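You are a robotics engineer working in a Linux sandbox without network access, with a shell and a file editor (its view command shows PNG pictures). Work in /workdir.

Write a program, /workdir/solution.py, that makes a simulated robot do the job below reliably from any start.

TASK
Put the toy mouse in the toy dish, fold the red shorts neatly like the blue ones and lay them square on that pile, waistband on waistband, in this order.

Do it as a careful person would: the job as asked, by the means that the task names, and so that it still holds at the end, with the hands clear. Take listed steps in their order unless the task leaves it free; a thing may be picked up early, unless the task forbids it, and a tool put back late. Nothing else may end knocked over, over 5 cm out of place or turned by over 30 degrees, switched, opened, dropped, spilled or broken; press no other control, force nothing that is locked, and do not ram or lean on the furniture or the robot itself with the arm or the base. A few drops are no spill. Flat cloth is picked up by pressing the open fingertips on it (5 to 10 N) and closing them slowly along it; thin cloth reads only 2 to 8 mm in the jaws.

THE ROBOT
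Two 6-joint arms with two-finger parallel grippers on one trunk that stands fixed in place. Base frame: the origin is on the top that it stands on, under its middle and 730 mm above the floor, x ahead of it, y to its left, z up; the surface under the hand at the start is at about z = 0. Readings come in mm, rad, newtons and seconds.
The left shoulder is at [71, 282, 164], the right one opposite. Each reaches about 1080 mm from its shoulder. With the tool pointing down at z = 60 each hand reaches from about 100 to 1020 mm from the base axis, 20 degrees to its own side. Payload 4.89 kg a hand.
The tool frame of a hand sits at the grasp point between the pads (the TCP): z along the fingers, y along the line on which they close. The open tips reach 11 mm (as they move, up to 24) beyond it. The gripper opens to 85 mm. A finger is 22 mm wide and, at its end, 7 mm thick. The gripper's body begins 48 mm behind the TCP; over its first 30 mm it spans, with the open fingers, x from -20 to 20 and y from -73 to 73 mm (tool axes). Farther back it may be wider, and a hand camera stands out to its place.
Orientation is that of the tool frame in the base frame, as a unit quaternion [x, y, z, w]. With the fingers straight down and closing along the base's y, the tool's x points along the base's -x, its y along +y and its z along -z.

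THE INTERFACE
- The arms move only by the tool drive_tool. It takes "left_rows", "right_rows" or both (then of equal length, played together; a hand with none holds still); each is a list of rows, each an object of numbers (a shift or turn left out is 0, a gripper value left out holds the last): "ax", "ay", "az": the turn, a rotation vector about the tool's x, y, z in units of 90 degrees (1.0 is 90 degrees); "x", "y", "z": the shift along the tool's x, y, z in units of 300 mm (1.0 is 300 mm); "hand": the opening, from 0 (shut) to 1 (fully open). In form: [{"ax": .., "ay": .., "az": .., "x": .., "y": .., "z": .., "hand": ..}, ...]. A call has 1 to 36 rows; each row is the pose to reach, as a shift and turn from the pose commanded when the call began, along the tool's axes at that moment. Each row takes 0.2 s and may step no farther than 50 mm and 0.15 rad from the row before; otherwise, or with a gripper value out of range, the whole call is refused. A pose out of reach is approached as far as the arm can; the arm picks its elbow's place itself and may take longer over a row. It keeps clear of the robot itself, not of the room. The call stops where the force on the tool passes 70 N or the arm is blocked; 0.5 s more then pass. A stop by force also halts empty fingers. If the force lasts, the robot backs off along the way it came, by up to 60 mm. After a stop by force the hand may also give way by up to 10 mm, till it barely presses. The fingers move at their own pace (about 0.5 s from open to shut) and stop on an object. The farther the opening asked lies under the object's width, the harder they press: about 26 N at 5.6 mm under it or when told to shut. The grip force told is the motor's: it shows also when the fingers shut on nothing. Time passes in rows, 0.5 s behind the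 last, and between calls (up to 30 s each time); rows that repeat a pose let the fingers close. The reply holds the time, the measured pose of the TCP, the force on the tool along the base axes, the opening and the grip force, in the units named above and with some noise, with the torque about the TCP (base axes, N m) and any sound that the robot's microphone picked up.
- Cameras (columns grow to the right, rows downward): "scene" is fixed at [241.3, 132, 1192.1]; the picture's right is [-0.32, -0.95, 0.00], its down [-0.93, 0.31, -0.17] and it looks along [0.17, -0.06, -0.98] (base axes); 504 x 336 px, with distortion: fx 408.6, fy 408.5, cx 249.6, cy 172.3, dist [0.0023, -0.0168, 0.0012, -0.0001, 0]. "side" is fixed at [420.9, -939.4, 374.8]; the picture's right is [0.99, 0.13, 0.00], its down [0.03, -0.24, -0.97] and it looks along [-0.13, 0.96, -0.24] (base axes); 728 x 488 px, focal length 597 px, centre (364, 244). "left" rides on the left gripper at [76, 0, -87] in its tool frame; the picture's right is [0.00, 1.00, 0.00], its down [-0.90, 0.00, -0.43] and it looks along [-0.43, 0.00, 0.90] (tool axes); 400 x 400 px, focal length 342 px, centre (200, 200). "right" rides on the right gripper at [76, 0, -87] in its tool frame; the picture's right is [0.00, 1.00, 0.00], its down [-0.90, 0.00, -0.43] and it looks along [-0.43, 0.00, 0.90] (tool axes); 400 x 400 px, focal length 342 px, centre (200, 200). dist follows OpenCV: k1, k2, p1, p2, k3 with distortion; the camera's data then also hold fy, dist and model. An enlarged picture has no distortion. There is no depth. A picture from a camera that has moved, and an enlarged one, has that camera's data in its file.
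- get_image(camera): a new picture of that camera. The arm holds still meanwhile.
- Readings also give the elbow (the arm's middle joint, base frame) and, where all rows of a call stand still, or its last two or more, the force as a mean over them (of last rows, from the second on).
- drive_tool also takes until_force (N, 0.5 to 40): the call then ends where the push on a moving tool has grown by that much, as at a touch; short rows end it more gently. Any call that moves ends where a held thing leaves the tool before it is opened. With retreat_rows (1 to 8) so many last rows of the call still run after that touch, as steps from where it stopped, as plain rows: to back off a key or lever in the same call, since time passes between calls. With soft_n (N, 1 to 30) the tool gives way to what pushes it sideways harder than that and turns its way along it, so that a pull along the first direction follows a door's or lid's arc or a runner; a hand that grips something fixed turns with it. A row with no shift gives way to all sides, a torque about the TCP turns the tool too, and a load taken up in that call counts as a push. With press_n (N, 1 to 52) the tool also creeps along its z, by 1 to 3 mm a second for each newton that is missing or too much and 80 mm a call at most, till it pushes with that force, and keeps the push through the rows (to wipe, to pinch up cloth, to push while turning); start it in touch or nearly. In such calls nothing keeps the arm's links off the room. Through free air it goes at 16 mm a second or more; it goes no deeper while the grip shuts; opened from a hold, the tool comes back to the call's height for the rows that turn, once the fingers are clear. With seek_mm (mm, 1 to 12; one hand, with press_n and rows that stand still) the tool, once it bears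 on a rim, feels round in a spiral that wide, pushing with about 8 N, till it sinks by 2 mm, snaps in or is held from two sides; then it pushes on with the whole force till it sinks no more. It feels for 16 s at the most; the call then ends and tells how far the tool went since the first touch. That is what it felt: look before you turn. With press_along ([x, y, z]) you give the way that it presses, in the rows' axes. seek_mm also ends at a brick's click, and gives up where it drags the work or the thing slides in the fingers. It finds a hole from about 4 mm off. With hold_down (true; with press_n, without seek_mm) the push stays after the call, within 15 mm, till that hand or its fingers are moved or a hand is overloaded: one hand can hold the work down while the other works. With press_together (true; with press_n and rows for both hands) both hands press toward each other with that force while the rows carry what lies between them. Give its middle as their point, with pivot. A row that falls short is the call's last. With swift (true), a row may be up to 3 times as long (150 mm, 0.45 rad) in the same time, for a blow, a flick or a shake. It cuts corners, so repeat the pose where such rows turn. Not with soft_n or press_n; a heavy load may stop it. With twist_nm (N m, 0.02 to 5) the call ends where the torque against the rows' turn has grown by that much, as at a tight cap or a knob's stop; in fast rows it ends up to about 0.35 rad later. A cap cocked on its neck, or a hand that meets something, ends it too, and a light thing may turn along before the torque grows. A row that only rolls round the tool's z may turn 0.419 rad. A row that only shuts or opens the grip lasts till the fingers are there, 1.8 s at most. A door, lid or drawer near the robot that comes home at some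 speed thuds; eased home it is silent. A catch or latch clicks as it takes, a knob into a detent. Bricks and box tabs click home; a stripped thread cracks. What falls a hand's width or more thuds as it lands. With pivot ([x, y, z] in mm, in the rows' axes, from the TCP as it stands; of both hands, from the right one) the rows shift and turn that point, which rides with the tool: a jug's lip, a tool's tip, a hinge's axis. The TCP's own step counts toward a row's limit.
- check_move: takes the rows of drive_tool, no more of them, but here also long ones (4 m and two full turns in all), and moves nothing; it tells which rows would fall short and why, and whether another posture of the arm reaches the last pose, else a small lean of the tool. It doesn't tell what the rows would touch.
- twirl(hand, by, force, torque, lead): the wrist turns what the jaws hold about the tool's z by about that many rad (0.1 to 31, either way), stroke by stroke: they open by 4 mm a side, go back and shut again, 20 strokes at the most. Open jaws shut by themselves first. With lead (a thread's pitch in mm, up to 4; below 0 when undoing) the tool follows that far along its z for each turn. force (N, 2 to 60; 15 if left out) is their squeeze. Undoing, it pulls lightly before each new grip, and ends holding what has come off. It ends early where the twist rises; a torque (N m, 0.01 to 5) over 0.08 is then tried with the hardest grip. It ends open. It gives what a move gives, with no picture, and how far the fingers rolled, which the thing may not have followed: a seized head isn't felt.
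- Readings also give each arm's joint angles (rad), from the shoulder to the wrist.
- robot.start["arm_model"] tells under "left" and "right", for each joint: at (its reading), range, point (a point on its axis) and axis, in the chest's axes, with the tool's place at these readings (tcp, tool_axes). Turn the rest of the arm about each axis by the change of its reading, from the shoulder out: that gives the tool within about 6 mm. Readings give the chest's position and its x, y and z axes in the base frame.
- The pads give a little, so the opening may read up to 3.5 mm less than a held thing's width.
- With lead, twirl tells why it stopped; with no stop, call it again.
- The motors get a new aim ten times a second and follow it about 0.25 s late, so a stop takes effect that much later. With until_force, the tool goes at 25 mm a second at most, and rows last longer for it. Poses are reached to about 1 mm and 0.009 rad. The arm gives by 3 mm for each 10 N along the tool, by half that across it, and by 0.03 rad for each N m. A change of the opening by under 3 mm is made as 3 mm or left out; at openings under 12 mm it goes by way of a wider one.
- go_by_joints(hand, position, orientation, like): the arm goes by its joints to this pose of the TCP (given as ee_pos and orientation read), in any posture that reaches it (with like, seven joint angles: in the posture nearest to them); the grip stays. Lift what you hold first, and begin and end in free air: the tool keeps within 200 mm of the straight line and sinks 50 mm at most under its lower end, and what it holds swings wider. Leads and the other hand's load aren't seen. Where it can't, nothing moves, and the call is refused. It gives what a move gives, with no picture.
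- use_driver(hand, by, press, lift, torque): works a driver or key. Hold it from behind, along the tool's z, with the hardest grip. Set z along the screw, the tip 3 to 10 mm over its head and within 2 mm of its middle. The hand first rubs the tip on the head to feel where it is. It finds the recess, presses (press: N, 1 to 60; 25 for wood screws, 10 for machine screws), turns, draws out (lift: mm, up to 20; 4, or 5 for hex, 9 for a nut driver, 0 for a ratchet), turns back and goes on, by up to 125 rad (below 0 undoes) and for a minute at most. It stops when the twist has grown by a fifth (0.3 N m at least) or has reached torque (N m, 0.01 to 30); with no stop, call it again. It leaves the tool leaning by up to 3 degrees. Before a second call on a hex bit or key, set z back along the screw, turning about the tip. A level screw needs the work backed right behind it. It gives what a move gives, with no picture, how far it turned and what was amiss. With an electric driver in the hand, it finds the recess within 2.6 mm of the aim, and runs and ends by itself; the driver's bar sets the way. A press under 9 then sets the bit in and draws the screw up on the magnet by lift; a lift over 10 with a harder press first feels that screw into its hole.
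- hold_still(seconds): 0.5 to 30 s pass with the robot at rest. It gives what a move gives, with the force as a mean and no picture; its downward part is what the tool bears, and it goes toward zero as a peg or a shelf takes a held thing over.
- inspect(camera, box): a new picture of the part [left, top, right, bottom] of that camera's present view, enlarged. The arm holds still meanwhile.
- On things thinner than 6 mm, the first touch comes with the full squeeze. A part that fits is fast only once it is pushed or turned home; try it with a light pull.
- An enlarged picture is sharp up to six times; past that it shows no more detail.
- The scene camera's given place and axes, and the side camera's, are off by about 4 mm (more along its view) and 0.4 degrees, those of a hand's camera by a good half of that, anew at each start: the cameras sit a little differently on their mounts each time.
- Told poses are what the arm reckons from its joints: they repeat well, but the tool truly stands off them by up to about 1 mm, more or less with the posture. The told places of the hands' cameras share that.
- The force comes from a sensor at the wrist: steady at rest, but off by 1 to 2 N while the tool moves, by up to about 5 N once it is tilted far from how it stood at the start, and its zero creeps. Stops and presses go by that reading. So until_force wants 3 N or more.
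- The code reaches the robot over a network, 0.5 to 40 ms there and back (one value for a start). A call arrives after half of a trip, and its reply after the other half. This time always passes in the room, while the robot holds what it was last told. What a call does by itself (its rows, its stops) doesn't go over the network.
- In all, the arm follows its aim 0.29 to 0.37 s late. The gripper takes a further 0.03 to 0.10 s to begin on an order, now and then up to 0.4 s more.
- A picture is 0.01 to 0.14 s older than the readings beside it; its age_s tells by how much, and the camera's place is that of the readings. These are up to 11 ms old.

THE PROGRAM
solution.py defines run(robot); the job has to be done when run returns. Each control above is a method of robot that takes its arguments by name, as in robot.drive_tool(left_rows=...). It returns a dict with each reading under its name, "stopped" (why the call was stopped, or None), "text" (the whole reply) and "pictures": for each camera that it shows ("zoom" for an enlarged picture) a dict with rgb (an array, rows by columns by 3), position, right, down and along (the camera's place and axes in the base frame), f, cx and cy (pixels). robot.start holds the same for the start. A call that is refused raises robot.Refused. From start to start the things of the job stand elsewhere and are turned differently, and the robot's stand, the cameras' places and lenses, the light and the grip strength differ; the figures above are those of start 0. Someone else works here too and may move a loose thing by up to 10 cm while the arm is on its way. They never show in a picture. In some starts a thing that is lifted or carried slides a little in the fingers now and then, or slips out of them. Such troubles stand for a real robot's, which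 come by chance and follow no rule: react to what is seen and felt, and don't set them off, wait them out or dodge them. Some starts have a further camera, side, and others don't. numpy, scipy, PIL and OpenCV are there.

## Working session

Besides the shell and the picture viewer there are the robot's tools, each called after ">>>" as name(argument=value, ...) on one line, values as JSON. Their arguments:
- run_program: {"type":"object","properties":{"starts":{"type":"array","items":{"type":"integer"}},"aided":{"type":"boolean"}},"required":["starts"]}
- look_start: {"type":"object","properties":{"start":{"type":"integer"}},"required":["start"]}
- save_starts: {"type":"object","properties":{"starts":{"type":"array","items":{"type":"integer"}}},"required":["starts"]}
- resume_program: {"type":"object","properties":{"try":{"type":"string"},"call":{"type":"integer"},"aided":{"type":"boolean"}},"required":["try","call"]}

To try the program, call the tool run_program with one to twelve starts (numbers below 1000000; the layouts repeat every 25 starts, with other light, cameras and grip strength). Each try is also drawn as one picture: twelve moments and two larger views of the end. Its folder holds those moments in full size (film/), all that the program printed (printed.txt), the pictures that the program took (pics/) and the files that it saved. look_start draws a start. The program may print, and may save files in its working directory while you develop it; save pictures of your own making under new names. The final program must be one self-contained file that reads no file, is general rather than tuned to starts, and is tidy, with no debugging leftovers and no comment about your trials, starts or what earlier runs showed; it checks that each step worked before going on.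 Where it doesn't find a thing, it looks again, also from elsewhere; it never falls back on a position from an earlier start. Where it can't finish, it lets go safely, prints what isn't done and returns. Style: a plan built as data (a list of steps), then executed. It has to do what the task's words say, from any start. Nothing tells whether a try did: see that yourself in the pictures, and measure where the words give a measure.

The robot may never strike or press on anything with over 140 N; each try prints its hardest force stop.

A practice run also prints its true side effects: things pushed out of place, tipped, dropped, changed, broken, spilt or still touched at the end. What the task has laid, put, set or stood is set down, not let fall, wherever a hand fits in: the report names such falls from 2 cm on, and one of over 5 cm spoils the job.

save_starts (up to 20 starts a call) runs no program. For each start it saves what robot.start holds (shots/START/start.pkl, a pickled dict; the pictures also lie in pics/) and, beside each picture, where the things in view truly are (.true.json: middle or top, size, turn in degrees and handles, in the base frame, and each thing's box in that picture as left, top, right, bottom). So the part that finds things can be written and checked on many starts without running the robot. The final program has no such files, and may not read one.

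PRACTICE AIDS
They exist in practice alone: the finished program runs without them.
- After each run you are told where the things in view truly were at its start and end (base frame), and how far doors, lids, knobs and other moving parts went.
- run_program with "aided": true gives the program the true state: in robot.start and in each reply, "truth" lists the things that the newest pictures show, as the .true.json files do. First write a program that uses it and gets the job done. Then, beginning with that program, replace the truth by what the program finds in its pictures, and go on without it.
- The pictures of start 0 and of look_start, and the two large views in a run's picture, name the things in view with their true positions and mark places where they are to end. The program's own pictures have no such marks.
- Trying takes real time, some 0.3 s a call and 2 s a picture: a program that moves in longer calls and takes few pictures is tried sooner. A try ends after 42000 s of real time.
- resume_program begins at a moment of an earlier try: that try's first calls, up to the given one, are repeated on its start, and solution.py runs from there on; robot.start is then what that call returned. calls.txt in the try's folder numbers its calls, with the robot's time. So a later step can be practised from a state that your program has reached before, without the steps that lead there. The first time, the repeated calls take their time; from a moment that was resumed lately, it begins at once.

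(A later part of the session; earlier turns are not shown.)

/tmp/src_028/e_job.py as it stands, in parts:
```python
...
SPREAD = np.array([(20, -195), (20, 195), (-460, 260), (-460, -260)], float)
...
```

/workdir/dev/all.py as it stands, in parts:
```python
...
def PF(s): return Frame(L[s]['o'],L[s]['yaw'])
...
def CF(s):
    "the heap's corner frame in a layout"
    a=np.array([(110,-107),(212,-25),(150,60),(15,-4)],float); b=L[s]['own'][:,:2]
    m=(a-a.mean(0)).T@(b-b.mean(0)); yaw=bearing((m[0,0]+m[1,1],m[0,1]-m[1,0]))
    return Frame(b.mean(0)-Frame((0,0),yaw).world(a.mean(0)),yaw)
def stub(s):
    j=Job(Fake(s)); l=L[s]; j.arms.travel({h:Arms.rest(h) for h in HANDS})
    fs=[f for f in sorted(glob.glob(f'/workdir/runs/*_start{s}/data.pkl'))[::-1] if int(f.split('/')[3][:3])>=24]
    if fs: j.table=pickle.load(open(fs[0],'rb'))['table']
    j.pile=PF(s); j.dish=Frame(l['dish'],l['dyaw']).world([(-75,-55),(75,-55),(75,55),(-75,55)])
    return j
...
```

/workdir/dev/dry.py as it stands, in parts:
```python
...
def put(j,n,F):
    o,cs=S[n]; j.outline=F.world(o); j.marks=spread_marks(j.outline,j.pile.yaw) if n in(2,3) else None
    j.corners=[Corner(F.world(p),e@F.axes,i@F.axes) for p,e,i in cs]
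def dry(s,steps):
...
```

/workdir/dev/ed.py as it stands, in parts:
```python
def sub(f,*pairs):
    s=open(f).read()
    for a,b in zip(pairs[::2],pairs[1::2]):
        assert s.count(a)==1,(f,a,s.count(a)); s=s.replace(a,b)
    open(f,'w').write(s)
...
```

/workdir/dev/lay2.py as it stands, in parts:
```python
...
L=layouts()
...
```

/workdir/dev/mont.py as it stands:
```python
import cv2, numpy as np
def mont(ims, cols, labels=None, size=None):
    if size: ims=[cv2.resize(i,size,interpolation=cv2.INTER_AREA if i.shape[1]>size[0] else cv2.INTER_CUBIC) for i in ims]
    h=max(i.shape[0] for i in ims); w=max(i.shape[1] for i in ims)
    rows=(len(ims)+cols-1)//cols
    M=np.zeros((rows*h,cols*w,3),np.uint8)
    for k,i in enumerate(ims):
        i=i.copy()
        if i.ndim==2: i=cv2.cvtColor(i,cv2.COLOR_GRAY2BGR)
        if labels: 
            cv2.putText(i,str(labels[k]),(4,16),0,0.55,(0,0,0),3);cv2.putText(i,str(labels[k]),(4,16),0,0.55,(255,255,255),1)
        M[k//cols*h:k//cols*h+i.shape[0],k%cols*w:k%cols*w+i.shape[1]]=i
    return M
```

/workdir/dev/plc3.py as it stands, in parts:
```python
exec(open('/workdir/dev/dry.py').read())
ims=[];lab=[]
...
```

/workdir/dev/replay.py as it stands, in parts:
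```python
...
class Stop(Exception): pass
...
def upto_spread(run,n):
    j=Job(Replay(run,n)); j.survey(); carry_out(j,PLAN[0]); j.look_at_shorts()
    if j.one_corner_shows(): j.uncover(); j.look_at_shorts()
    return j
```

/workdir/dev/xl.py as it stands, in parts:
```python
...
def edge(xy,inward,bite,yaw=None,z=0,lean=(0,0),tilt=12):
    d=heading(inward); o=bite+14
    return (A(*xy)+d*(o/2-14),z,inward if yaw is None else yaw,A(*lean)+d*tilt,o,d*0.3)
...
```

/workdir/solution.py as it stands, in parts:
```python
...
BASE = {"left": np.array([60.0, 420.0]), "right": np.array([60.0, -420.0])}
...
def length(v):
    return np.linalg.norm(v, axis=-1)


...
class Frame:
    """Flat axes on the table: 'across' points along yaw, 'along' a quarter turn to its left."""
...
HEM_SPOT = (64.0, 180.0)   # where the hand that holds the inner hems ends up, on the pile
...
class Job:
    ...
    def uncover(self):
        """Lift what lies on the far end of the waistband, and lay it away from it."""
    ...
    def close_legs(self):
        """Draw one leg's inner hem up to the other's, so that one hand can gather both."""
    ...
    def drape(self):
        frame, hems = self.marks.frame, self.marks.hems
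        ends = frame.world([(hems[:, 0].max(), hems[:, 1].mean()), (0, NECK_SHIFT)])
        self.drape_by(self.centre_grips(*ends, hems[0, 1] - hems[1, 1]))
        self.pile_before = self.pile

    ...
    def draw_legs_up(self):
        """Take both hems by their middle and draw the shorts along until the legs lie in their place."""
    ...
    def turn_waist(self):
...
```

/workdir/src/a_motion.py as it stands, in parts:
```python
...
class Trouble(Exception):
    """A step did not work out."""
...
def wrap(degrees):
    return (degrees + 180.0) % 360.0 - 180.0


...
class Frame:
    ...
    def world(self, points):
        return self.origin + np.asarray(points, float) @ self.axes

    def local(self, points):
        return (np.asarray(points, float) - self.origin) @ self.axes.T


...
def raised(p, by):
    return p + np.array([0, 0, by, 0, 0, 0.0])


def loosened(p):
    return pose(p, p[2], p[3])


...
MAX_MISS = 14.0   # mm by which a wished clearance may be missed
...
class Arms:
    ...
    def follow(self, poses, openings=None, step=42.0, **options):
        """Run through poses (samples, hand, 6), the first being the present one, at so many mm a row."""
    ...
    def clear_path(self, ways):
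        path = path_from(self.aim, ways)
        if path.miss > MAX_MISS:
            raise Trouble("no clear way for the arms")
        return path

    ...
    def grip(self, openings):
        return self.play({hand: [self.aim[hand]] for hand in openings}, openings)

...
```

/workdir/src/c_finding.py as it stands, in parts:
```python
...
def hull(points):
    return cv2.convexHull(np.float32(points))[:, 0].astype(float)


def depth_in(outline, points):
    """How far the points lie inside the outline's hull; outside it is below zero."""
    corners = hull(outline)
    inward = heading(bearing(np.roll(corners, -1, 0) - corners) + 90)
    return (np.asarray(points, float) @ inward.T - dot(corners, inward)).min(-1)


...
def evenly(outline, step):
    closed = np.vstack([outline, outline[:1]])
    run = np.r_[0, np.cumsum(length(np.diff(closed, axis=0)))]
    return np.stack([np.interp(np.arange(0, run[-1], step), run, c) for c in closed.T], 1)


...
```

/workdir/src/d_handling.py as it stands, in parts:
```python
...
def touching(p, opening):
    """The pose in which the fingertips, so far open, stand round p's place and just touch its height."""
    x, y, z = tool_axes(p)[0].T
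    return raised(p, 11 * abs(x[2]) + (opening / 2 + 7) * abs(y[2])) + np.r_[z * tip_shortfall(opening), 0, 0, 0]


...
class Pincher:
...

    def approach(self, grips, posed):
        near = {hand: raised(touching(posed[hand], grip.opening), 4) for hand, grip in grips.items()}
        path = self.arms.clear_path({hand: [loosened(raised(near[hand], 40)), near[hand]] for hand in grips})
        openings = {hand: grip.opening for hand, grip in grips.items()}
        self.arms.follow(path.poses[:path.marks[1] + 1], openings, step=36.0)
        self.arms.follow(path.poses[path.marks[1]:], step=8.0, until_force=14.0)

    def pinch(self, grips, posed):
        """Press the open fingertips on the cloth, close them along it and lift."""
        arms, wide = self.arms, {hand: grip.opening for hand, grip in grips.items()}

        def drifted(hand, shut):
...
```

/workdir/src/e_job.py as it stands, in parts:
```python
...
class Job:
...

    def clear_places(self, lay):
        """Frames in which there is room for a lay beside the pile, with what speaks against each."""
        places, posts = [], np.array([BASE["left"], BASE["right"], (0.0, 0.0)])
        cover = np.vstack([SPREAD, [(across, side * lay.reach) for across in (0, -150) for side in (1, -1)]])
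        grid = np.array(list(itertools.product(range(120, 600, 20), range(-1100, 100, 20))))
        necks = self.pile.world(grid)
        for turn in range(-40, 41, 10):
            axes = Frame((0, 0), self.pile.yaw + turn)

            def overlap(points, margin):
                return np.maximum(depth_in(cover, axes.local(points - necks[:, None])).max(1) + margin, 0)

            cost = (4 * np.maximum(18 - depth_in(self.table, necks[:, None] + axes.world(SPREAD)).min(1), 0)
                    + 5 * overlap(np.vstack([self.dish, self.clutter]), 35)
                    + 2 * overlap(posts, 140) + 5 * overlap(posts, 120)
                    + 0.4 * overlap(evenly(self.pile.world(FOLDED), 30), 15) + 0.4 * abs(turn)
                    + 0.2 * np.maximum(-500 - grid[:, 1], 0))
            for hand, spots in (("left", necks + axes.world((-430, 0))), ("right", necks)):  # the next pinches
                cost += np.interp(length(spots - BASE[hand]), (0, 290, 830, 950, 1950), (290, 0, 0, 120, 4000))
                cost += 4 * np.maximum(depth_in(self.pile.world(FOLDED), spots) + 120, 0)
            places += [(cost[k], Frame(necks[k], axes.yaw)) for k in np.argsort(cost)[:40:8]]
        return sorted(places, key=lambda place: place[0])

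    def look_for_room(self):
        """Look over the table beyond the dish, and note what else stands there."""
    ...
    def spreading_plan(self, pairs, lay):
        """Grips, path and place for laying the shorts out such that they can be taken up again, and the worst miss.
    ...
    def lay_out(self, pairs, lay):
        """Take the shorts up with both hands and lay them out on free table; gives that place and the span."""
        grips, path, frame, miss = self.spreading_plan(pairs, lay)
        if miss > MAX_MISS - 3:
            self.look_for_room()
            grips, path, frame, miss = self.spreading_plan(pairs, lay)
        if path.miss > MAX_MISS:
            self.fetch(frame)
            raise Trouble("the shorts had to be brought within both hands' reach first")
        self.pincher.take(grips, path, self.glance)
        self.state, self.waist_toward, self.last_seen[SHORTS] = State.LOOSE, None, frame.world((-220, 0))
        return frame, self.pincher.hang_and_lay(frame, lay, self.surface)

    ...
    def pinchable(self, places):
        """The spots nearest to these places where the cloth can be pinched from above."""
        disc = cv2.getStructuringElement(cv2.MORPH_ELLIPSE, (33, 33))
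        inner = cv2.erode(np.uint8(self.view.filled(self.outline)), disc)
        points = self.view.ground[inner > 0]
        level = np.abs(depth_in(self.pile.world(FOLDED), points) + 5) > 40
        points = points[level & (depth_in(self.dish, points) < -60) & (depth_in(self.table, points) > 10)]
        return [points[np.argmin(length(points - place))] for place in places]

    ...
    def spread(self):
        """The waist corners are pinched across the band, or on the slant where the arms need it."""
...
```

```bash
cd /workdir && cat dev/replay.py dev/dry.py dev/full.sh dev/ed.py; cat /tmp/t.py; cat dev/judge.py; ls runs | tail -5; ls runs/*073* | head -30
```

```text
# replay of a try's recorded pictures on the kinematic stand-in
exec(open('/workdir/dev/all.py').read())
num=lambda n:int(n.split('/')[-1].split('_')[0])
class Stop(Exception): pass
class Replay(Fake):
    def __init__(s,run,n):
        Fake.__init__(s,n%25); s.pics=[z for z in sorted(glob.glob('/workdir/runs/%03d_start%d/pics/*.png'%(run,n)),key=num) if num(z)>0]; s.at=0
    def drive_tool(s,**k):
        r=Fake.drive_tool(s,**k)
        for h in HANDS:
            r[h+'_ft_force']=[0,0,7. if 'press_n' in k else 0.]
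            if r[h+'_opening']<1: r[h+'_opening']=s.st[h+'_opening']=5.5
            if abs(r[h+'_opening']-15)<.01: r[h+'_opening']=s.st[h+'_opening']=21.
        return r
    def get_image(s,camera):
        z=s.pics[0]
        if camera not in z: raise Stop('wanted %s, recorded %s'%(camera,z))
        s.at=num(s.pics.pop(0)); return dict(pictures={camera:loadpic(z)})
    def inspect(s,camera,box): return s.get_image('zoom')
def upto_spread(run,n):
    j=Job(Replay(run,n)); j.survey(); carry_out(j,PLAN[0]); j.look_at_shorts()
    if j.one_corner_shows(): j.uncover(); j.look_at_shorts()
    return j
# kinematic dry run of the cloth steps with outlines of a real try, moved into each layout
exec(open('/workdir/dev/all.py').read())
import time,traceback
class Fk(Fake):
    def drive_tool(s,**k):
        r=Fake.drive_tool(s,**k)
        for h in HANDS:
            r[h+'_ft_force']=[0,0,7. if 'press_n' in k else 0.]
            if r[h+'_opening']<1: r[h+'_opening']=s.st[h+'_opening']=5.
        return r
def samples():
    f='/workdir/dev/samples.pkl'
    if os.path.exists(f): return pickle.load(open(f,'rb'))
    j,G=groups(38,15); out=[]; F=CF(15)
    for n,(step,g,_) in enumerate(G):
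        see(j,g); fr=F if n<2 else j.marks.frame if n<4 else j.pile
        out.append((fr.local(j.outline),[(fr.local(c.point),fr.axes@c.edge,fr.axes@c.inward) for c in j.corners]))
    pickle.dump(out,open(f,'wb')); return out
S=samples()
def put(j,n,F):
    o,cs=S[n]; j.outline=F.world(o); j.marks=spread_marks(j.outline,j.pile.yaw) if n in(2,3) else None
    j.corners=[Corner(F.world(p),e@F.axes,i@F.axes) for p,e,i in cs]
def dry(s,steps):
    j=stub(s); j.arms.robot.__class__=Fk; j.glance=lambda h:None; j.check_pile=lambda:None; j.overview=lambda:None; out=[]
    if s==21: j.table=j.pile.world([(426,271),(-480,300),(-500,-1240),(325,-1240)])
    tk=j.pincher.take; fo=j.arms.follow; worst=[0]
    def take(g,p,*a,**k): out.append('w%.0f | %s m%.0f'%(worst[0],''.join(h[0] for h in g),p.miss)); worst[0]=0; return tk(g,p,*a,**k)
    def follow(p,*a,**k): worst[0]=max(worst[0],misses(np.array(p)[1:]).max()); return fo(p,*a,**k)
    j.pincher.take=take; j.arms.follow=follow; j.pincher.tauten=lambda lay: lay.taut
    hl=j.pincher.hang_and_lay
    def lay(frame,*a): j.laid=frame; return hl(frame,*a)
    j.pincher.hang_and_lay=lay; t=time.time()
    try: steps(j,s)
    except Exception as e: out.append('FAIL '+repr(e)[:70]+str([f.name for f in traceback.extract_tb(e.__traceback__)][2:]))
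    print(s,*out,'w%.0f %.0fs'%(worst[0],time.time()-t),flush=True)
def whole(j,s):
    put(j,0,CF(s)); j.uncover(); put(j,1,CF(s)); j.spread(); F=Frame(j.laid.world((10,0)),j.laid.yaw)
    put(j,2,F); j.close_legs(); put(j,3,F); j.drape()
    sb=HEM_SPOT[1]-j.pile.local(j.laid.origin)[1]
    if sb>1: print('setback',sb,j.pile.local(F.origin),F.yaw-j.pile.yaw); put(j,4,Frame(j.pile.world((0,-sb)),j.pile.yaw)); print(j.lie_in_line(),j.legs_lie_on_pile()); j.draw_legs_up()
    put(j,4,j.pile); j.turn_waist()
if __name__=='__main__' and sys.argv[0].endswith('dry.py'):
    for s in map(int,sys.argv[1:]): dry(s,whole)
#!/bin/bash
cat /workdir/src/[a-y]_*.py /workdir/dev/xl3.py /workdir/dev/xl2.py /workdir/dev/xl4.py > /workdir/solution.py
[ -n "$1" ] && cat - >> /workdir/solution.py
mkdir -p /tmp/smoke; cd /tmp/smoke; python3 -c "
import sys,runpy;sys.path.insert(0,'/workdir/dev')
from fake import Fake
runpy.run_path('/workdir/solution.py')['run'](Fake(4))" 2>&1 | tail -5 | cut -c1-300
python3 -m pyflakes /workdir/solution.py 2>/dev/null | grep -i undefined
date
def sub(f,*pairs):
    s=open(f).read()
    for a,b in zip(pairs[::2],pairs[1::2]):
        assert s.count(a)==1,(f,a,s.count(a)); s=s.replace(a,b)
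    open(f,'w').write(s)
def cut(f,a,b,new):
    s=open(f).read(); i=s.index(a); k=s.index(b,i) if b else len(s); open(f,'w').write(s[:i]+new+s[k:])
exec(open('/workdir/dev/replay.py').read())
for run in (71,72,73):
  for n in starts(run):
    try: j=upto_spread(run,n)
    except Stop as e: print(run,n,str(e)[:30]); continue
    sp=j.spreading_plan
    def plan(pairs,lay):
        g,p,f,m=sp(pairs,lay); print(n,'L%d'%(n%25),j.pile.local(f.origin),'%.0f'%wrap(f.yaw-j.pile.yaw),'miss %.0f %.0f'%(p.miss,m),'dish %.0f'%-depth_in(f.world(SPREAD),j.dish).max(),'table %.0f'%depth_in(j.table,f.world(SPREAD)).min()); return g,p,f,m
    j.spreading_plan=plan
    def stop(*a): raise Stop('take')
    j.pincher.take=stop
    try: j.spread()
    except Stop as e: pass
# judge.py cols RUN[:start].. : end state of clean-build tries, against the true pile
exec(open('/workdir/dev/all.py').read())
cols=int(sys.argv[1]); px=min(440,1800//cols); ims=[];lab=[]
for a in sys.argv[2:]:
    for f in sorted(glob.glob('/workdir/runs/%03d_start%s'%(int(a.split(':')[0]),a.split(':')[1] if ':' in a else '*'))):
        run,s=map(int,f.split('/')[-1].split('_start')); pile=PF(s%25)
        z=sorted(glob.glob(f+'/pics/*_zoom.png'),key=lambda n:int(n.split('/')[-1].split('_')[0]))[-1]
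        p=loadpic(z); p['hidden']=np.zeros(p['rgb'].shape[:2],np.uint8)
        c=pile.world((158,139))
        v=TopView([p],Frame(c,pile.yaw-90),215,42.0,1.0)
        if not v.patches(v.red(),0): print(run,s,"no shorts on the pile"); continue
        o=smooth(v.patches(v.red(),0)[0],2.0); l=pile.local(o); top=l[l[:,1]>l[:,1].max()-40]
        m=match(FOLDED,l,[0.0])
        print(run,s,'r %.0f..%.0f w %.0f..%.0f'%(l[:,0].min(),l[:,0].max(),l[:,1].min(),l[:,1].max()),'size %.0f x %.0f'%tuple(np.ptp(l,axis=0)),'band r %.0f..%.0f'%(top[:,0].min(),top[:,0].max()),'turn %.1f'%m.frame.yaw,'crease %.2f'%creased_share(v,pile.world(PANEL)))
        v=TopView([p],Frame(c,pile.yaw-90),215,42.0,430/px); im=img(v)
        draw(im,v,pile.world([(0,0),(317,0),(317,278),(0,278)]),(255,255,255)); ims.append(im); lab.append(str(s))
save(ims,cols,lab,(px,px))
073_start1044
073_start1045
073_start1046
073_start1047
073_start1048
runs/073_start1024:
calls.txt
film
film.png
pics
printed.txt
solution.py

runs/073_start1028:
calls.txt
film
film.png
pics
printed.txt
solution.py

runs/073_start1029:
calls.txt
film
film.png
pics
printed.txt
solution.py

runs/073_start1035:
calls.txt
film
film.png
pics
printed.txt
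```

```bash
cd /workdir && cat dev/all.py dev/fake.py | head -150; cat runs/073_start1046/printed.txt; ls runs | grep -E 'start(21|46|71|96|1021|1046)$'; ls runs/073_start1046/pics | head -60
```

```text
import sys,glob,pickle,json,os
sys.path.insert(0,'/workdir/dev')
from mont import *
from geo import loadpic
from lay2 import L
from fake import Fake
exec(''.join(open(f).read() for f in sorted(glob.glob('/workdir/src/[a-y]_*.py'))))
np.set_printoptions(precision=1, suppress=True, linewidth=160)
def img(v): return (v.rgb[...,::-1]*255).astype(np.uint8).copy()
def draw(im,v,P,c=(0,255,0),closed=True,t=1): cv2.polylines(im,[np.round(v.pixels(P)*8).astype(np.int32)],closed,c,t,cv2.LINE_AA,3)
def mark(im,v,p,c=(0,255,0),r=4): cv2.circle(im,tuple(np.round(v.pixels(p)).astype(int).tolist()),r,c,1,cv2.LINE_AA)
def save(ims,cols,labels=None,size=None,name='a'): cv2.imwrite(f'/workdir/v/{name}.png',mont([i[::-1].copy() for i in ims],cols,labels,size))
def PF(s): return Frame(L[s]['o'],L[s]['yaw'])
def load(run,s):
    d=pickle.load(open(f'/workdir/runs/{run:03d}_start{s}/data.pkl','rb'))
    for p in d['pics']:
        if 'png' in p: p['rgb']=cv2.imdecode(p['png'],1); b,sh=p['hid']; p['hidden']=np.unpackbits(b)[:sh[0]*sh[1]].reshape(sh)
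    return d
def CF(s):
    "the heap's corner frame in a layout"
    a=np.array([(110,-107),(212,-25),(150,60),(15,-4)],float); b=L[s]['own'][:,:2]
    m=(a-a.mean(0)).T@(b-b.mean(0)); yaw=bearing((m[0,0]+m[1,1],m[0,1]-m[1,0]))
    return Frame(b.mean(0)-Frame((0,0),yaw).world(a.mean(0)),yaw)
def stub(s):
    j=Job(Fake(s)); l=L[s]; j.arms.travel({h:Arms.rest(h) for h in HANDS})
    fs=[f for f in sorted(glob.glob(f'/workdir/runs/*_start{s}/data.pkl'))[::-1] if int(f.split('/')[3][:3])>=24]
    if fs: j.table=pickle.load(open(fs[0],'rb'))['table']
    j.pile=PF(s); j.dish=Frame(l['dish'],l['dyaw']).world([(-75,-55),(75,-55),(75,55),(-75,55)])
    return j
def views(run,s):
    d=load(run,s); j=Job.__new__(Job); j.pile=Frame(*d['pile']); j.dish=d['dish']; j.table=d['table']; groups=[]
    for p in d['pics']:
        if 'look_at_shorts' not in p['by']: continue
        if 'judge' not in p['by']: groups.append([p])
        elif p['f']>400: groups[-1].insert(0,p)
        else: groups[-1].append(p)
    return j,groups
def starts(run): return sorted(int(f.split('start')[1]) for f in glob.glob(f'/workdir/runs/{run:03d}_start*'))
def shorts_view(j,g):
    t=[p['truth'] for p in g if p['truth']]; t=t[0] if t else None
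    v=TopView(g,Frame(j.pile.world((150,-450)),0),1000,j.relief,4); o=v.patches(v.red(),0)[0]; c=middle(hull(o))
    v=TopView(g,Frame(c,0),length(o-c).max()+105,j.relief,1.0)
    return v,smooth(v.patches(v.red(),0)[0],2.0),t
STEPS=('uncover','open_up','shake_out','drape_anew','turn_waist_back','spread_by','spread','close_legs','drape','draw_legs_up','turn_waist','square_up','let_go')
def groups(run,s):
    "job, and a list of [step before, pictures of the look, pictures in the next step]"
    d=load(run,s); j=Job.__new__(Job); j.pile=Frame(*d['pile']); j.dish=d['dish']; j.table=d['table']; G=[]; step='heap'; fresh=True
    for p in d['pics']:
        if 'look_at_shorts' not in p['by']:
            k=[k for k in STEPS if k in p['by']]
            if k and G: step=k[0]; fresh=True; G[-1][2].append(p)
        elif 'judge' not in p['by']:
            if fresh: G.append([step,[p],[]])
            else: G[-1][1]=[p]
            fresh=False
        elif p['f']>400: G[-1][1].insert(0,p)
        else: G[-1][1].append(p)
    return j,G
def see(j,g):
    j.view,j.outline,t=shorts_view(j,g); j.marks=spread_marks(j.outline,j.pile.yaw)
    j.corners=j.marks.corners if j.marks else waist_corners(j.view,j.outline); return t
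"kinematic stand-in for the robot: checks row limits, counts time"
import numpy as np,pickle
from scipy.spatial.transform import Rotation as Rot
class Fake:
    class Refused(Exception): pass
    def __init__(s,n):
        s.start=pickle.load(open(f'/workdir/shots/{n}/start.pkl','rb')); s.st={k:v for k,v in s.start.items() if k!='pictures'}; s.log=[]
    def drive_tool(s,**k):
        n=0
        for h in('left','right'):
            rows=k.get(h+'_rows')
            if not rows: continue
            n=len(rows); assert n<=36
            p=np.array(s.st[h+'_ee_pos']); R=Rot.from_quat(s.st[h+'_orientation']); lp=np.zeros(3); lr=Rot.identity(); m=3 if k.get('swift') else 1
            for r in rows:
                d=np.array([r.get(c,0) for c in 'xyz'])*300; q=Rot.from_rotvec(np.array([r.get('a'+c,0) for c in 'xyz'])*np.pi/2)
                assert np.linalg.norm(d-lp)<=50*m and (lr.inv()*q).magnitude()<=0.15*m,(np.linalg.norm(d-lp),(lr.inv()*q).magnitude())
                lp,lr=d,q
                if 'hand' in r: s.st[h+'_opening']=r['hand']*85
            s.st[h+'_ee_pos']=p+R.apply(lp); s.st[h+'_orientation']=(R*lr).as_quat()
        s.st['time_s']+=0.2*n+0.5
        return dict(s.st,stopped=None)
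    def get_image(s,camera): return dict(pictures={camera:s.start['pictures'][camera]})
Could not lay the shorts leg on leg again: the arms cannot make that move with the shorts.
Could not lay the shorts leg on leg again: the arms cannot make that move with the shorts.
Could not lay the shorts leg on leg again: the arms cannot make that move with the shorts.
Could not bring both waist corners into view: the left hand has no hold of the shorts.
Could not spread the shorts by their waistband: a move ended short (stopped in row 1 (left hand): the held thing left the tool; the commanded pose is now the measured one).
Could not bring both waist corners into view: a move ended short (stopped in row 2 (right hand): the force on the tool passed its limit at 95 N (the readings are from after the stop); the commanded pose is now the measured one).
Could not bring both waist corners into view: a move ended short (stopped in row 2 (right hand): the force on the tool passed its limit at 110 N (the readings are from after the stop); the commanded pose is now the measured one).
Could not bring both waist corners into view: a move ended short (stopped in row 2 (right hand): the force on the tool passed its limit at 108 N (the readings are from after the stop); the commanded pose is now the measured one).
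Could not bring both waist corners into view: a move ended short (stopped in row 2 (right hand): the force on the tool passed its limit at 112 N (the readings are from after the stop); the commanded pose is now the measured one).
Could not bring both waist corners into view: a move ended short (stopped in row 2 (right hand): the force on the tool passed its limit at 107 N (the readings are from after the stop); the commanded pose is now the measured one).
Stopped: it did not work to bring both waist corners into view.
Not done: fold the red shorts onto the pile.
Not done: check that the mouse has stayed in the dish.
023_start21
024_start21
044_start21
045_start21
046_start21
047_start21
048_start46
054_start71
054_start96
072_start1021
073_start1046
000_left.json
000_left.png
000_right.json
000_right.png
000_scene.json
000_scene.png
000_side.json
000_side.png
004_left.json
004_left.png
008_right.json
008_right.png
010_scene.json
010_scene.png
011_scene.json
011_scene.png
014_left.json
014_left.png
018_left.json
018_left.png
021_left.json
021_left.png
025_left.json
025_left.png
034_left.json
034_left.png
043_left.json
043_left.png
046_left.json
046_left.png
050_left.json
050_left.png
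051_zoom.json
051_zoom.png
056_left.json
056_left.png
067_left.json
067_left.png
068_zoom.json
068_zoom.png
073_left.json
073_left.png
074_right.json
074_right.png
094_left.json
094_left.png
097_left.json
097_left.png
101_left.json
101_left.png
106_left.json
106_left.png
117_left.json
117_left.png
120_left.json
120_left.png
124_right.json
124_right.png
127_left.json
127_left.png
```

>>> look_start(start=21)

```text
time_s: 0.0
left_ee_pos: [207.3, 924.3, 277.9]
left_orientation: [0.001, 1.0, 0.001, 0.001]
left_ft_force: [0.0, 0.0, 0.0]
left_moment: [0.0, 0.0, 0.0]
left_opening: 85.3
left_grasp_force: 0.1
left_joint angles: [-1.545, 0.051, 0.0, 1.696, 1.749, 1.569, -1.546]
left_elbow: [67.9, 441.0, 588.0]
right_ee_pos: [384.1, 60.6, 353.3]
right_orientation: [0.0, 1.0, -0.001, 0.0]
right_ft_force: [0.0, 0.0, 0.0]
right_moment: [0.0, 0.0, 0.0]
right_opening: 85.3
right_grasp_force: 0.2
right_joint angles: [0.744, 0.171, 0.0, 1.367, 1.536, 1.571, 0.744]
right_elbow: [109.0, -365.8, 583.1]
chest position: [-0.0, -0.0, 164.1]
chest axes: [[1.0, 0.0, 0.0], [0.0, 1.0, 0.0], [0.0, 0.0, 1.0]]
pictures: runs/074_start21/pics/000_scene.png, runs/074_start21/pics/000_right.png, runs/074_start21/pics/000_left.png, runs/074_start21/pics/000_side.png
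```

View /workdir/runs/074_start21/pics/000_scene.png

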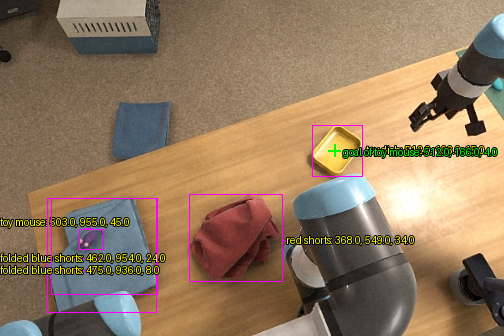

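```bash
cd /workdir && cat > /tmp/l.py <<'E'
exec(open('/workdir/dev/all.py').read())
for s in range(25):
    l=L[s]; P=PF(s)
    print(s,'pile',np.round(l['o']),'%.0f'%l['yaw'],'dish',np.round(l['dish']),'in pile',P.local(l['dish'][:2]),'heap',P.local(l['own'][:,:2].mean(0)), [k for k in l if k not in('o','yaw','dish','own','dyaw')])
E
python3 /tmp/l.py
```

```text
0 pile [569. 349.] -42 dish [ 243. -255.] in pile [ 162.2 -667.4] heap [ -34.9 -210.1] ['c', 'r', 'w', 'heap', 'hang', 'res', 'H', 'P', 'f']
1 pile [509. 372.] -37 dish [ 285. -269.] in pile [ 207.3 -646.9] heap [ -20.8 -190.5] ['c', 'r', 'w', 'heap', 'hang', 'res', 'H', 'P', 'f']
2 pile [419. 344.] -43 dish [ 103. -188.] in pile [ 131.8 -605.1] heap [  10.7 -188.6] ['c', 'r', 'w', 'heap', 'hang', 'res', 'H', 'P', 'f']
3 pile [515. 484.] -47 dish [ 334. -218.] in pile [ 389.9 -611.4] heap [  86.1 -233.4] ['c', 'r', 'w', 'heap', 'hang', 'res', 'H', 'P', 'f']
4 pile [204. 228.] 2 dish [ 469. -388.] in pile [ 242.9 -624.4] heap [  79.1 -208.9] ['c', 'r', 'w', 'heap', 'hang', 'res', 'H', 'P', 'f']
5 pile [212. 402.] 9 dish [ 461. -193.] in pile [ 153.2 -626.6] heap [  60.6 -177.3] ['c', 'r', 'w', 'heap', 'hang', 'res', 'H', 'P', 'f']
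6 pile [528. 333.] -50 dish [ 299. -300.] in pile [ 338.  -582.1] heap [  18.4 -199.1] ['c', 'r', 'w', 'heap', 'hang', 'res', 'H', 'P', 'f']
7 pile [537. 326.] -41 dish [ 285. -175.] in pile [ 138.4 -543.6] heap [ -42.  -173.8] ['c', 'r', 'w', 'heap', 'hang', 'res', 'H', 'P', 'f']
8 pile [391. 193.] 9 dish [ 662. -345.] in pile [ 183.3 -573.7] heap [ -73.  -162.5] ['c', 'r', 'w', 'heap', 'hang', 'res', 'H', 'P', 'f']
9 pile [257. 248.] 12 dish [ 600. -395.] in pile [ 201.9 -700.4] heap [  25.3 -182.3] ['c', 'r', 'w', 'heap', 'hang', 'res', 'H', 'P', 'f']
10 pile [340. 263.] -8 dish [ 636. -444.] in pile [ 391.9 -659.3] heap [  29.5 -205.8] ['c', 'r', 'w', 'heap', 'hang', 'res', 'H', 'P', 'f']
11 pile [536. 417.] -43 dish [ 282. -266.] in pile [ 280.1 -673.3] heap [  49.1 -222.4] ['c', 'r', 'w', 'heap', 'hang', 'res', 'H', 'P', 'f']
12 pile [521. 448.] -45 dish [ 253. -184.] in pile [ 257.5 -636. ] heap [ 130.7 -193.5] ['c', 'r', 'w', 'heap', 'hang', 'res', 'H', 'P', 'f']
13 pile [498. 372.] -49 dish [ 205. -232.] in pile [ 263.9 -617.8] heap [  54.1 -255.5] ['c', 'r', 'w', 'heap', 'hang', 'res', 'H', 'P', 'f']
14 pile [466. 410.] -54 dish [ 276. -254.] in pile [ 425.5 -544.2] heap [  89.2 -229.2] ['c', 'r', 'w', 'heap', 'hang', 'res', 'H', 'P', 'f']
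15 pile [430. 400.] -42 dish [ 270. -237.] in pile [ 307.  -580.4] heap [  67.5 -223.5] ['c', 'r', 'w', 'heap', 'hang', 'res', 'H', 'P', 'f']
16 pile [388. 332.] -37 dish [ 251. -274.] in pile [ 255.7 -566.6] heap [  -8.4 -185.8] ['c', 'r', 'w', 'heap', 'hang', 'res', 'H', 'P', 'f']
17 pile [505. 467.] -38 dish [ 235. -236.] in pile [ 219.6 -720.2] heap [  76.8 -216.3] ['c', 'r', 'w', 'heap', 'hang', 'res', 'H', 'P', 'f']
18 pile [258. 190.] 13 dish [ 570. -410.] in pile [ 169.2 -654.8] heap [   0.9 -152.5] ['c', 'r', 'w', 'heap', 'hang', 'res', 'H', 'P', 'f']
19 pile [411. 224.] 6 dish [ 566. -476.] in pile [  81.1 -712.6] heap [ -63.5 -183.8] ['c', 'r', 'w', 'heap', 'hang', 'res', 'H', 'P', 'f']
20 pile [481. 509.] -48 dish [ 296. -122.] in pile [ 345.2 -559.3] heap [ 108.3 -210.4] ['c', 'r', 'w', 'heap', 'hang', 'res', 'H', 'P', 'f']
21 pile [311. 807.] 3 dish [512. 166.] in pile [ 167.2 -650.5] heap [  22.2 -212.1] ['c', 'r', 'w', 'heap', 'hang', 'res', 'H', 'P', 'f']
22 pile [320. 178.] 3 dish [ 552. -492.] in pile [ 196.6 -681.1] heap [  -9.9 -218.2] ['c', 'r', 'w', 'heap', 'hang', 'res', 'H', 'P', 'f']
23 pile [414. 193.] 15 dish [ 678. -359.] in pile [ 112.4 -601.4] heap [-137.9 -126.9] ['c', 'r', 'w', 'heap', 'hang', 'res', 'H', 'P', 'f']
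24 pile [339. 188.] 5 dish [ 620. -485.] in pile [ 221.1 -694.6] heap [ -94.6 -203.5] ['c', 'r', 'w', 'heap', 'hang', 'res', 'H', 'P', 'f']
```

```bash
cd /workdir && cat > /tmp/e.py <<'E'
exec(open('/workdir/dev/ed.py').read())
sub('src/e_job.py',
'''    def clear_places(self, lay):
''','''    def obstacles(self):
        """Points round the dish and the other things that the shorts have to keep off."""
        return np.vstack([evenly(self.dish, 15.0), self.clutter])

    def room_in(self, frame):
        """How far shorts that lie spread in this frame keep from the obstacles, and from the table's edge."""
        cover = frame.world(SPREAD)
        return -depth_in(cover, self.obstacles()).max(), depth_in(self.table, cover).min()

    def clear_places(self, lay):
''',
'''            cost = (4 * np.maximum(18 - depth_in(self.table, necks[:, None] + axes.world(SPREAD)).min(1), 0)
                    + 5 * overlap(np.vstack([self.dish, self.clutter]), 35)
''','''            cost = (4 * np.maximum(18 - depth_in(self.table, necks[:, None] + axes.world(SPREAD)).min(1), 0)
                    + np.interp(overlap(self.obstacles(), 35), (0, 30, 40, 400), (0, 150, 3000, 6000))
''',
'''        if miss > MAX_MISS - 3:
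            self.look_for_room()
            grips, path, frame, miss = self.spreading_plan(pairs, lay)
''','''        if miss > MAX_MISS - 3 or min(self.room_in(frame)) < 10:
            self.look_for_room()
            grips, path, frame, miss = self.spreading_plan(pairs, lay)
        if self.room_in(frame)[0] < 0:
            raise Trouble("there is no room to lay the shorts out")
''',
'''        points = points[level & (depth_in(self.dish, points) < -60) & (depth_in(self.table, points) > 10)]
''','''        free = (cKDTree(self.obstacles()).query(points)[0] > 60) & (depth_in(self.table, points) > 10)
        points = points[level & free]
''')
sub('src/d_handling.py',
'''    def approach(self, grips, posed):
        near = {hand: raised(touching(posed[hand], grip.opening), 4) for hand, grip in grips.items()}
        path = self.arms.clear_path({hand: [loosened(raised(near[hand], 40)), near[hand]] for hand in grips})
        openings = {hand: grip.opening for hand, grip in grips.items()}
        self.arms.follow(path.poses[:path.marks[1] + 1], openings, step=36.0)
        self.arms.follow(path.poses[path.marks[1]:], step=8.0, until_force=14.0)
''','''    def approach(self, grips, posed):
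        """Feel down to just above the cloth."""
        arms = self.arms
        near = {hand: raised(touching(posed[hand], grip.opening), 4) for hand, grip in grips.items()}
        path = arms.clear_path({hand: [loosened(raised(near[hand], 40)), near[hand]] for hand in grips})
        openings = {hand: grip.opening for hand, grip in grips.items()}
        arms.follow(path.poses[:path.marks[1] + 1], openings, step=12.0, until_force=25.0)
        if any(arms.aim[hand][2] > near[hand][2] + 55 for hand in grips):
            raise Trouble("something firm is in the hand's way")
        arms.follow(path.poses[path.marks[1]:], step=8.0, until_force=14.0)
''')
E
python3 /tmp/e.py && cat > /tmp/t2.py <<'E'
exec(open('/workdir/dev/replay.py').read())
import time
for run,n in ((72,1021),(73,1046)):
    j=upto_spread(run,n)
    sp=j.spreading_plan
    def plan(pairs,lay):
        t=time.time(); g,p,f,m=sp(pairs,lay); print(n,'L%d'%(n%25),f.origin,j.pile.local(f.origin),'%.0f'%wrap(f.yaw-j.pile.yaw),'miss %.0f %.0f'%(p.miss,m),'room',np.array(j.room_in(f)),'%.1fs'%(time.time()-t)); return g,p,f,m
    j.spreading_plan=plan
    def stop(*a): raise Stop('take')
    j.pincher.take=stop
    if n==1046:
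        def lfr(): j.table=hull(np.vstack([j.table,T])); j.clutter=C; print('looked')
        j.look_for_room=lfr
    try: j.spread()
    except (Stop,Trouble) as e: print(repr(e))
    if n==1021: T,C=j.table,j.clutter
pickle.dump((T,C),open('/tmp/tc21.pkl','wb'))
E
python3 /tmp/t2.py
```

```text
1021 L21 [ 541.2 -240.8] [  180. -1060.] -30 miss 8 8 room [ 23.1 -10.7] 3.9s
Stop('wanted right, recorded /workdir/runs/072_start1021/pics/107_left.png')
1046 L21 [652.9 441.2] [ 320. -380.] -20 miss 27 31 room [6.9 4.4] 52.6s
looked
1046 L21 [ 526.3 -226. ] [  160. -1040.] -30 miss 7 7 room [21.   9.5] 2.9s
Stop('take')
```

```bash
cd /workdir && nproc && free -g | head -2 && cat > /tmp/l.py <<'E'
exec(open('/workdir/dev/all.py').read())
for s in range(25):
    j=stub(s); P=j.pile; t=P.local(j.table)
    print(s,'yaw %.0f'%P.yaw,'robot',P.local((0,0)),'table r',np.array([t[:,0].min(),t[:,0].max()]),'w',np.array([t[:,1].min(),t[:,1].max()]))
E
python3 /tmp/l.py
```

```text
2
               total        used        free      shared  buff/cache   available
Mem:               3           0           3           0           0           3
0 yaw -42 robot [-189.  -640.5] table r [-482.8  392.2] w [-912.4  334.2]
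1 yaw -37 robot [-182.2 -603.6] table r [-497.2  471.8] w [-902.9  384.5]
2 yaw -43 robot [ -71.7 -537.9] table r [-491.6  390. ] w [-881.3  336.9]
3 yaw -47 robot [   2.7 -707. ] table r [-392.8  480.8] w [-949.6  322.9]
4 yaw 2 robot [-212.3 -220.3] table r [-379.2  481.3] w [-901.3  344.6]
5 yaw 9 robot [-271.9 -363.8] table r [-494.9  508.7] w [-1093.6   415.7]
6 yaw -50 robot [ -84.  -618.3] table r [-455.4  438.4] w [-842.3  340.5]
7 yaw -41 robot [-191.5 -598.5] table r [-514.8  396.3] w [-876.1  371.3]
8 yaw 9 robot [-416.6 -129.3] table r [-525.2  433.1] w [-810.3  416.3]
9 yaw 12 robot [-302.8 -189.3] table r [-500.5  539.7] w [-924.7  409. ]
10 yaw -8 robot [-299.7 -308.1] table r [-405.4  552.3] w [-918.1  360.4]
11 yaw -43 robot [-107.5 -671. ] table r [-398.5  453.8] w [-937.3  358.1]
12 yaw -45 robot [ -51.5 -684.8] table r [-366.2  480.2] w [-1163.5   334. ]
13 yaw -49 robot [ -45.7 -620.3] table r [-386.6  482.8] w [-850.5  331.8]
14 yaw -54 robot [  57.7 -618.2] table r [-396.   548.2] w [-816.6  364. ]
15 yaw -42 robot [ -52.2 -584.9] table r [-390.7  475.5] w [-856.9  342.5]
16 yaw -37 robot [-109.7 -498.8] table r [-462.5  482.6] w [-798.1  389.3]
17 yaw -38 robot [-110.9 -678.9] table r [-424.1  537.5] w [-972.9  360.3]
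18 yaw 13 robot [-293.9 -127. ] table r [-643.4  474.2] w [-893.3  393.5]
19 yaw 6 robot [-432.1 -180. ] table r [-504.5  388.1] w [-1041.6   346. ]
20 yaw -48 robot [  56.5 -697.6] table r [-335.3  548.3] w [-934.1  345.5]
21 yaw 3 robot [-352.8 -789.5] table r [-470.2  434.9] w [-1242.9   321.7]
22 yaw 3 robot [-328.9 -160.9] table r [-452.4  424.4] w [-926.7  355. ]
23 yaw 15 robot [-449.6  -79.1] table r [-500.4 -283. ] w [-500.3  311.1]
24 yaw 5 robot [-354.3 -157.4] table r [-503.   407.9] w [-950.7  334.8]
```

```bash
cd /workdir && cat > dev/syn.py <<'E'
# syn.py first last : dry run of the cloth steps in made-up layouts
exec(open('/workdir/dev/dry.py').read())
def made(k):
    g=np.random.default_rng(k); s=int(g.integers(25)); P=PF(s); robot=P.local((0,0))+g.uniform(-50,50,2); yaw=P.yaw+g.uniform(-5,5)
    if k%3==0: robot=np.array([g.uniform(-420,-250),g.uniform(-830,-400)]); yaw=g.uniform(-10,12)
    pile=Frame(-Frame((0,0),yaw).world(robot),yaw); C=CF(s); heap=Frame(pile.world(P.local(C.origin)),C.yaw-P.yaw+yaw)
    while 1:
        d=pile.world((g.uniform(80,430),g.uniform(-720,-540)))
        if min(length(d-b) for b in (BASE['left'],BASE['right'],(0,0)))>200: break
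    def steps(j,_):
        far=g.uniform(390,480)
        j.pile=pile; j.dish=Frame(d,g.uniform(0,180)).world([(-75,-55),(75,-55),(75,55),(-75,55)])
        j.table=pile.world([(far,330),(far-880,330),(far-880,-880),(far,-880)])
        def lfr(): j.table=pile.world([(far,330),(far-880,330),(far-880,-1240),(far,-1240)]); print('looked',end=' ')
        j.look_for_room=lfr
        print(k,'yaw %.0f'%yaw,'robot',robot.round(),'dish',pile.local(d).round(),'far %.0f'%far,end=' ')
        put(j,0,heap); j.uncover(); put(j,1,heap); j.spread(); F=Frame(j.laid.world((10,0)),j.laid.yaw)
        print('at',pile.local(F.origin).round(),'%.0f'%(F.yaw-yaw),'room',np.round(j.room_in(j.laid)),end=' ')
        put(j,2,F); j.close_legs(); put(j,3,F); j.drape()
        sb=HEM_SPOT[1]-j.pile.local(j.laid.origin)[1]
        if sb>1: print('setback %.0f'%sb,end=' '); put(j,4,Frame(j.pile.world((0,-sb)),j.pile.yaw)); j.draw_legs_up()
        put(j,4,j.pile); j.turn_waist()
    dry(4,steps)
for k in range(int(sys.argv[1]),int(sys.argv[2])): made(k)
E
bash dev/full.sh; cat src/[a-y]_*.py > solution.py; python3 dev/lint.py; (OMP_NUM_THREADS=1 nohup python3 dev/syn.py 0 60 > /tmp/syn.txt 2>&1 &) ; sleep 100; cat /tmp/syn.txt
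```

```text
Not done: put the toy mouse in the toy dish.
Not done: fold the red shorts onto the pile.
Not done: check that the mouse has stayed in the dish.

real 2 s
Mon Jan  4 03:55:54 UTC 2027
unused __init__ 65
unused __init__ 197
unused __init__ 255
unused __init__ 433
unused __init__ 506
unused __init__ 884
unused __init__ 1131
1827 lines; >120: 0 >130: 0
0 yaw 3 robot [-282. -438.] dish [ 335. -622.] far 474 at [ 289. -215.] 30 room [46. 88.] 4 w0 | l m0 w0 | lr m7 w3 | l m0 w0 | lr m2 w1 | lr m2 w3 3s
1 yaw -39 robot [ -62. -707.] dish [ 189. -644.] far 464 at [ 430. -260.] 0 room [43. 29.] 4 w0 | l m0 w0 | lr m2 w3 | l m0 w0 | lr m1 w1 | l m0 w0 5s
2 yaw -52 robot [  36. -666.] dish [ 290. -589.] far 407 at [ 370. -140.] 0 room [128.  32.] 4 w0 | l m0 w0 | lr m3 w3 | l m0 w0 | lr m1 w1 | lr m1 w3 3s
3 yaw 1 robot [-404. -644.] dish [ 136. -588.] far 400 looked 4 w0 | l m0 w0 | lr m2 FAIL Trouble('no clear way for the arms')['spread', 'lay_out', 'lay', 'hang_and_lay', 'move', 'clear_path'] w2 10s
4 yaw 9 robot [-293.  -79.] dish [ 293. -652.] far 462 at [ 410. -320.] 0 room [36. 47.] 4 w0 | l m0 w0 | lr m0 w0 | l m0 w0 | lr m0 w0 | lr m1 w2 3s
5 yaw -39 robot [ -79. -497.] dish [ 232. -545.] far 471 at [ 430. -120.] 0 room [118.  36.] 4 w0 | l m0 w0 | lr m4 w4 | l m0 w0 | lr m0 w0 | lr m1 w2 2s
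```

```bash
sleep 420; cat /tmp/syn.txt | cut -c1-260; ps aux | grep syn.py | head -3
```

```text
0 yaw 3 robot [-282. -438.] dish [ 335. -622.] far 474 at [ 289. -215.] 30 room [46. 88.] 4 w0 | l m0 w0 | lr m7 w3 | l m0 w0 | lr m2 w1 | lr m2 w3 3s
1 yaw -39 robot [ -62. -707.] dish [ 189. -644.] far 464 at [ 430. -260.] 0 room [43. 29.] 4 w0 | l m0 w0 | lr m2 w3 | l m0 w0 | lr m1 w1 | l m0 w0 5s
2 yaw -52 robot [  36. -666.] dish [ 290. -589.] far 407 at [ 370. -140.] 0 room [128.  32.] 4 w0 | l m0 w0 | lr m3 w3 | l m0 w0 | lr m1 w1 | lr m1 w3 3s
3 yaw 1 robot [-404. -644.] dish [ 136. -588.] far 400 looked 4 w0 | l m0 w0 | lr m2 FAIL Trouble('no clear way for the arms')['spread', 'lay_out', 'lay', 'hang_and_lay', 'move', 'clear_path'] w2 10s
4 yaw 9 robot [-293.  -79.] dish [ 293. -652.] far 462 at [ 410. -320.] 0 room [36. 47.] 4 w0 | l m0 w0 | lr m0 w0 | l m0 w0 | lr m0 w0 | lr m1 w2 3s
5 yaw -39 robot [ -79. -497.] dish [ 232. -545.] far 471 at [ 430. -120.] 0 room [118.  36.] 4 w0 | l m0 w0 | lr m4 w4 | l m0 w0 | lr m0 w0 | lr m1 w2 2s
6 yaw 5 robot [-252. -558.] dish [ 195. -598.] far 401 looked at [ 370. -960.] 0 room [48. 24.] 4 w0 | l m0 w0 | lr m10 w12 | r m3 w0 | lr m56 FAIL Trouble('the arms cannot make that move with the shorts')['drape', 'drape_by', 'take', 'take'] w0 101s
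7 yaw 12 robot [-410.  -52.] dish [ 185. -563.] far 390 at [ 190. -220.] 0 room [ 52. 195.] 4 w0 | l m0 w0 | lr m1 w2 | l m0 w1 | lr m1 w0 | lr m1 w4 3s
8 yaw -35 robot [ -62. -697.] dish [ 384. -650.] far 429 at [ 370. -202.] -10 room [191.  22.] 4 w0 | l m0 w0 | lr m3 w4 | l m0 w0 | lr m1 w1 | l m0 w1 5s
9 yaw 9 robot [-298. -436.] dish [ 401. -715.] far 429 at [ 329. -503.] -20 room [71. 32.] 4 w0 | l m0 w0 | lr m9 w4 | l m0 w0 | lr m1 w3 | lr m5 w6 15s
10 yaw 2 robot [-461. -147.] dish [ 259. -696.] far 452 at [ 290. -340.] 0 room [ 53. 157.] 4 w0 | l m0 w0 | lr m0 w0 | l m0 w0 | lr m1 w0 | lr m1 w4 3s
11 yaw -52 robot [   3. -697.] dish [ 412. -608.] far 423 at [ 390. -240.] 0 room [83. 28.] 4 w0 | l m0 w0 | lr m2 w2 | l m0 w0 | lr m1 w1 | lr m1 w2 3s
12 yaw 5 robot [-361. -731.] dish [ 120. -559.] far 467 looked at [ 290. -900.] 0 room [37. 84.] setback 130 4 w0 | l m0 w0 | lr m11 w10 | r m0 w0 | lr m1 w1 | l m0 w2 | l m0 w0 57s
13 yaw 1 robot [-293. -130.] dish [ 107. -550.] far 445 at [ 370. -200.] 0 room [38. 70.] 4 w0 | l m0 w0 | lr m0 w0 | l m0 w0 | lr m0 w0 | lr m2 w2 2s
14 yaw -43 robot [ -11. -687.] dish [ 304. -621.] far 459 at [ 430. -200.] 0 room [110.  24.] 4 w0 | l m0 w0 | lr m2 w3 | l m0 w0 | lr m0 w1 | lr m2 w2 4s
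15 yaw 6 robot [-323. -767.] dish [ 201. -638.] far 478 looked 4 w0 | l m0 FAIL AttributeError("'NoneType' object has no attribute 'filled'")['spread', 'lay_out', 'fetch', 'pinchable'] w0 106s
16 yaw -51 robot [ -53. -661.] dish [ 386. -566.] far 394 at [ 370. -260.] 0 room [54. 19.] 4 w0 | l m0 w0 | lr m1 w1 | l m0 w0 | lr m1 w1 | lr m1 w2 4s
17 yaw 12 robot [-328. -121.] dish [ 155. -651.] far 429 at [ 350. -280.] 0 room [48. 74.] 4 w0 | l m0 w0 | lr m0 w0 | l m0 w0 | lr m1 w1 | lr m2 w2 3s
18 yaw 4 robot [-255. -588.] dish [ 282. -634.] far 401 looked 4 w0 | l m4 FAIL AttributeError("'NoneType' object has no attribute 'filled'")['spread', 'lay_out', 'fetch', 'pinchable'] w0 120s
19 yaw -58 robot [ 100. -641.] dish [ 353. -623.] far 418 at [ 390. -140.] 0 room [183.  23.] 4 w0 | l m0 w0 | lr m5 w4 | l m0 w0 | lr m0 w1 | lr m2 w3 6s
20 yaw 3 robot [-333. -199.] dish [ 223. -707.] far 399 at [ 310. -360.] 0 room [44. 84.] 4 w0 | l m0 w0 | lr m0 w0 | r m0 w0 | lr m0 w0 | lr m1 w2 4s
21 yaw -1 robot [-313. -408.] dish [ 119. -548.] far 451 at [ 350. -180.] 0 room [36. 96.] 4 w0 | l m0 w0 | lr m3 w3 | l m1 w0 | lr m1 w3 | lr m1 w2 3s
22 yaw 8 robot [-462. -221.] dish [ 241. -542.] far 467 at [ 150. -260.] 0 room [ 44. 106.] 4 w0 | l m0 w0 | lr m0 w0 | l m0 w0 | lr m1 w1 | lr m1 w2 4s
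23 yaw -46 robot [-175. -678.] dish [ 309. -566.] far 408 at [ 249. -383.] -20 room [43. 90.] 4 w0 | l m0 w0 | lr m3 w3 | l m0 w0 | lr m1 w1 | lr m2 w2 3s
agent    12270  0.0  0.0   4320  2644 ?        S    04:04   0:00 grep syn.py
```

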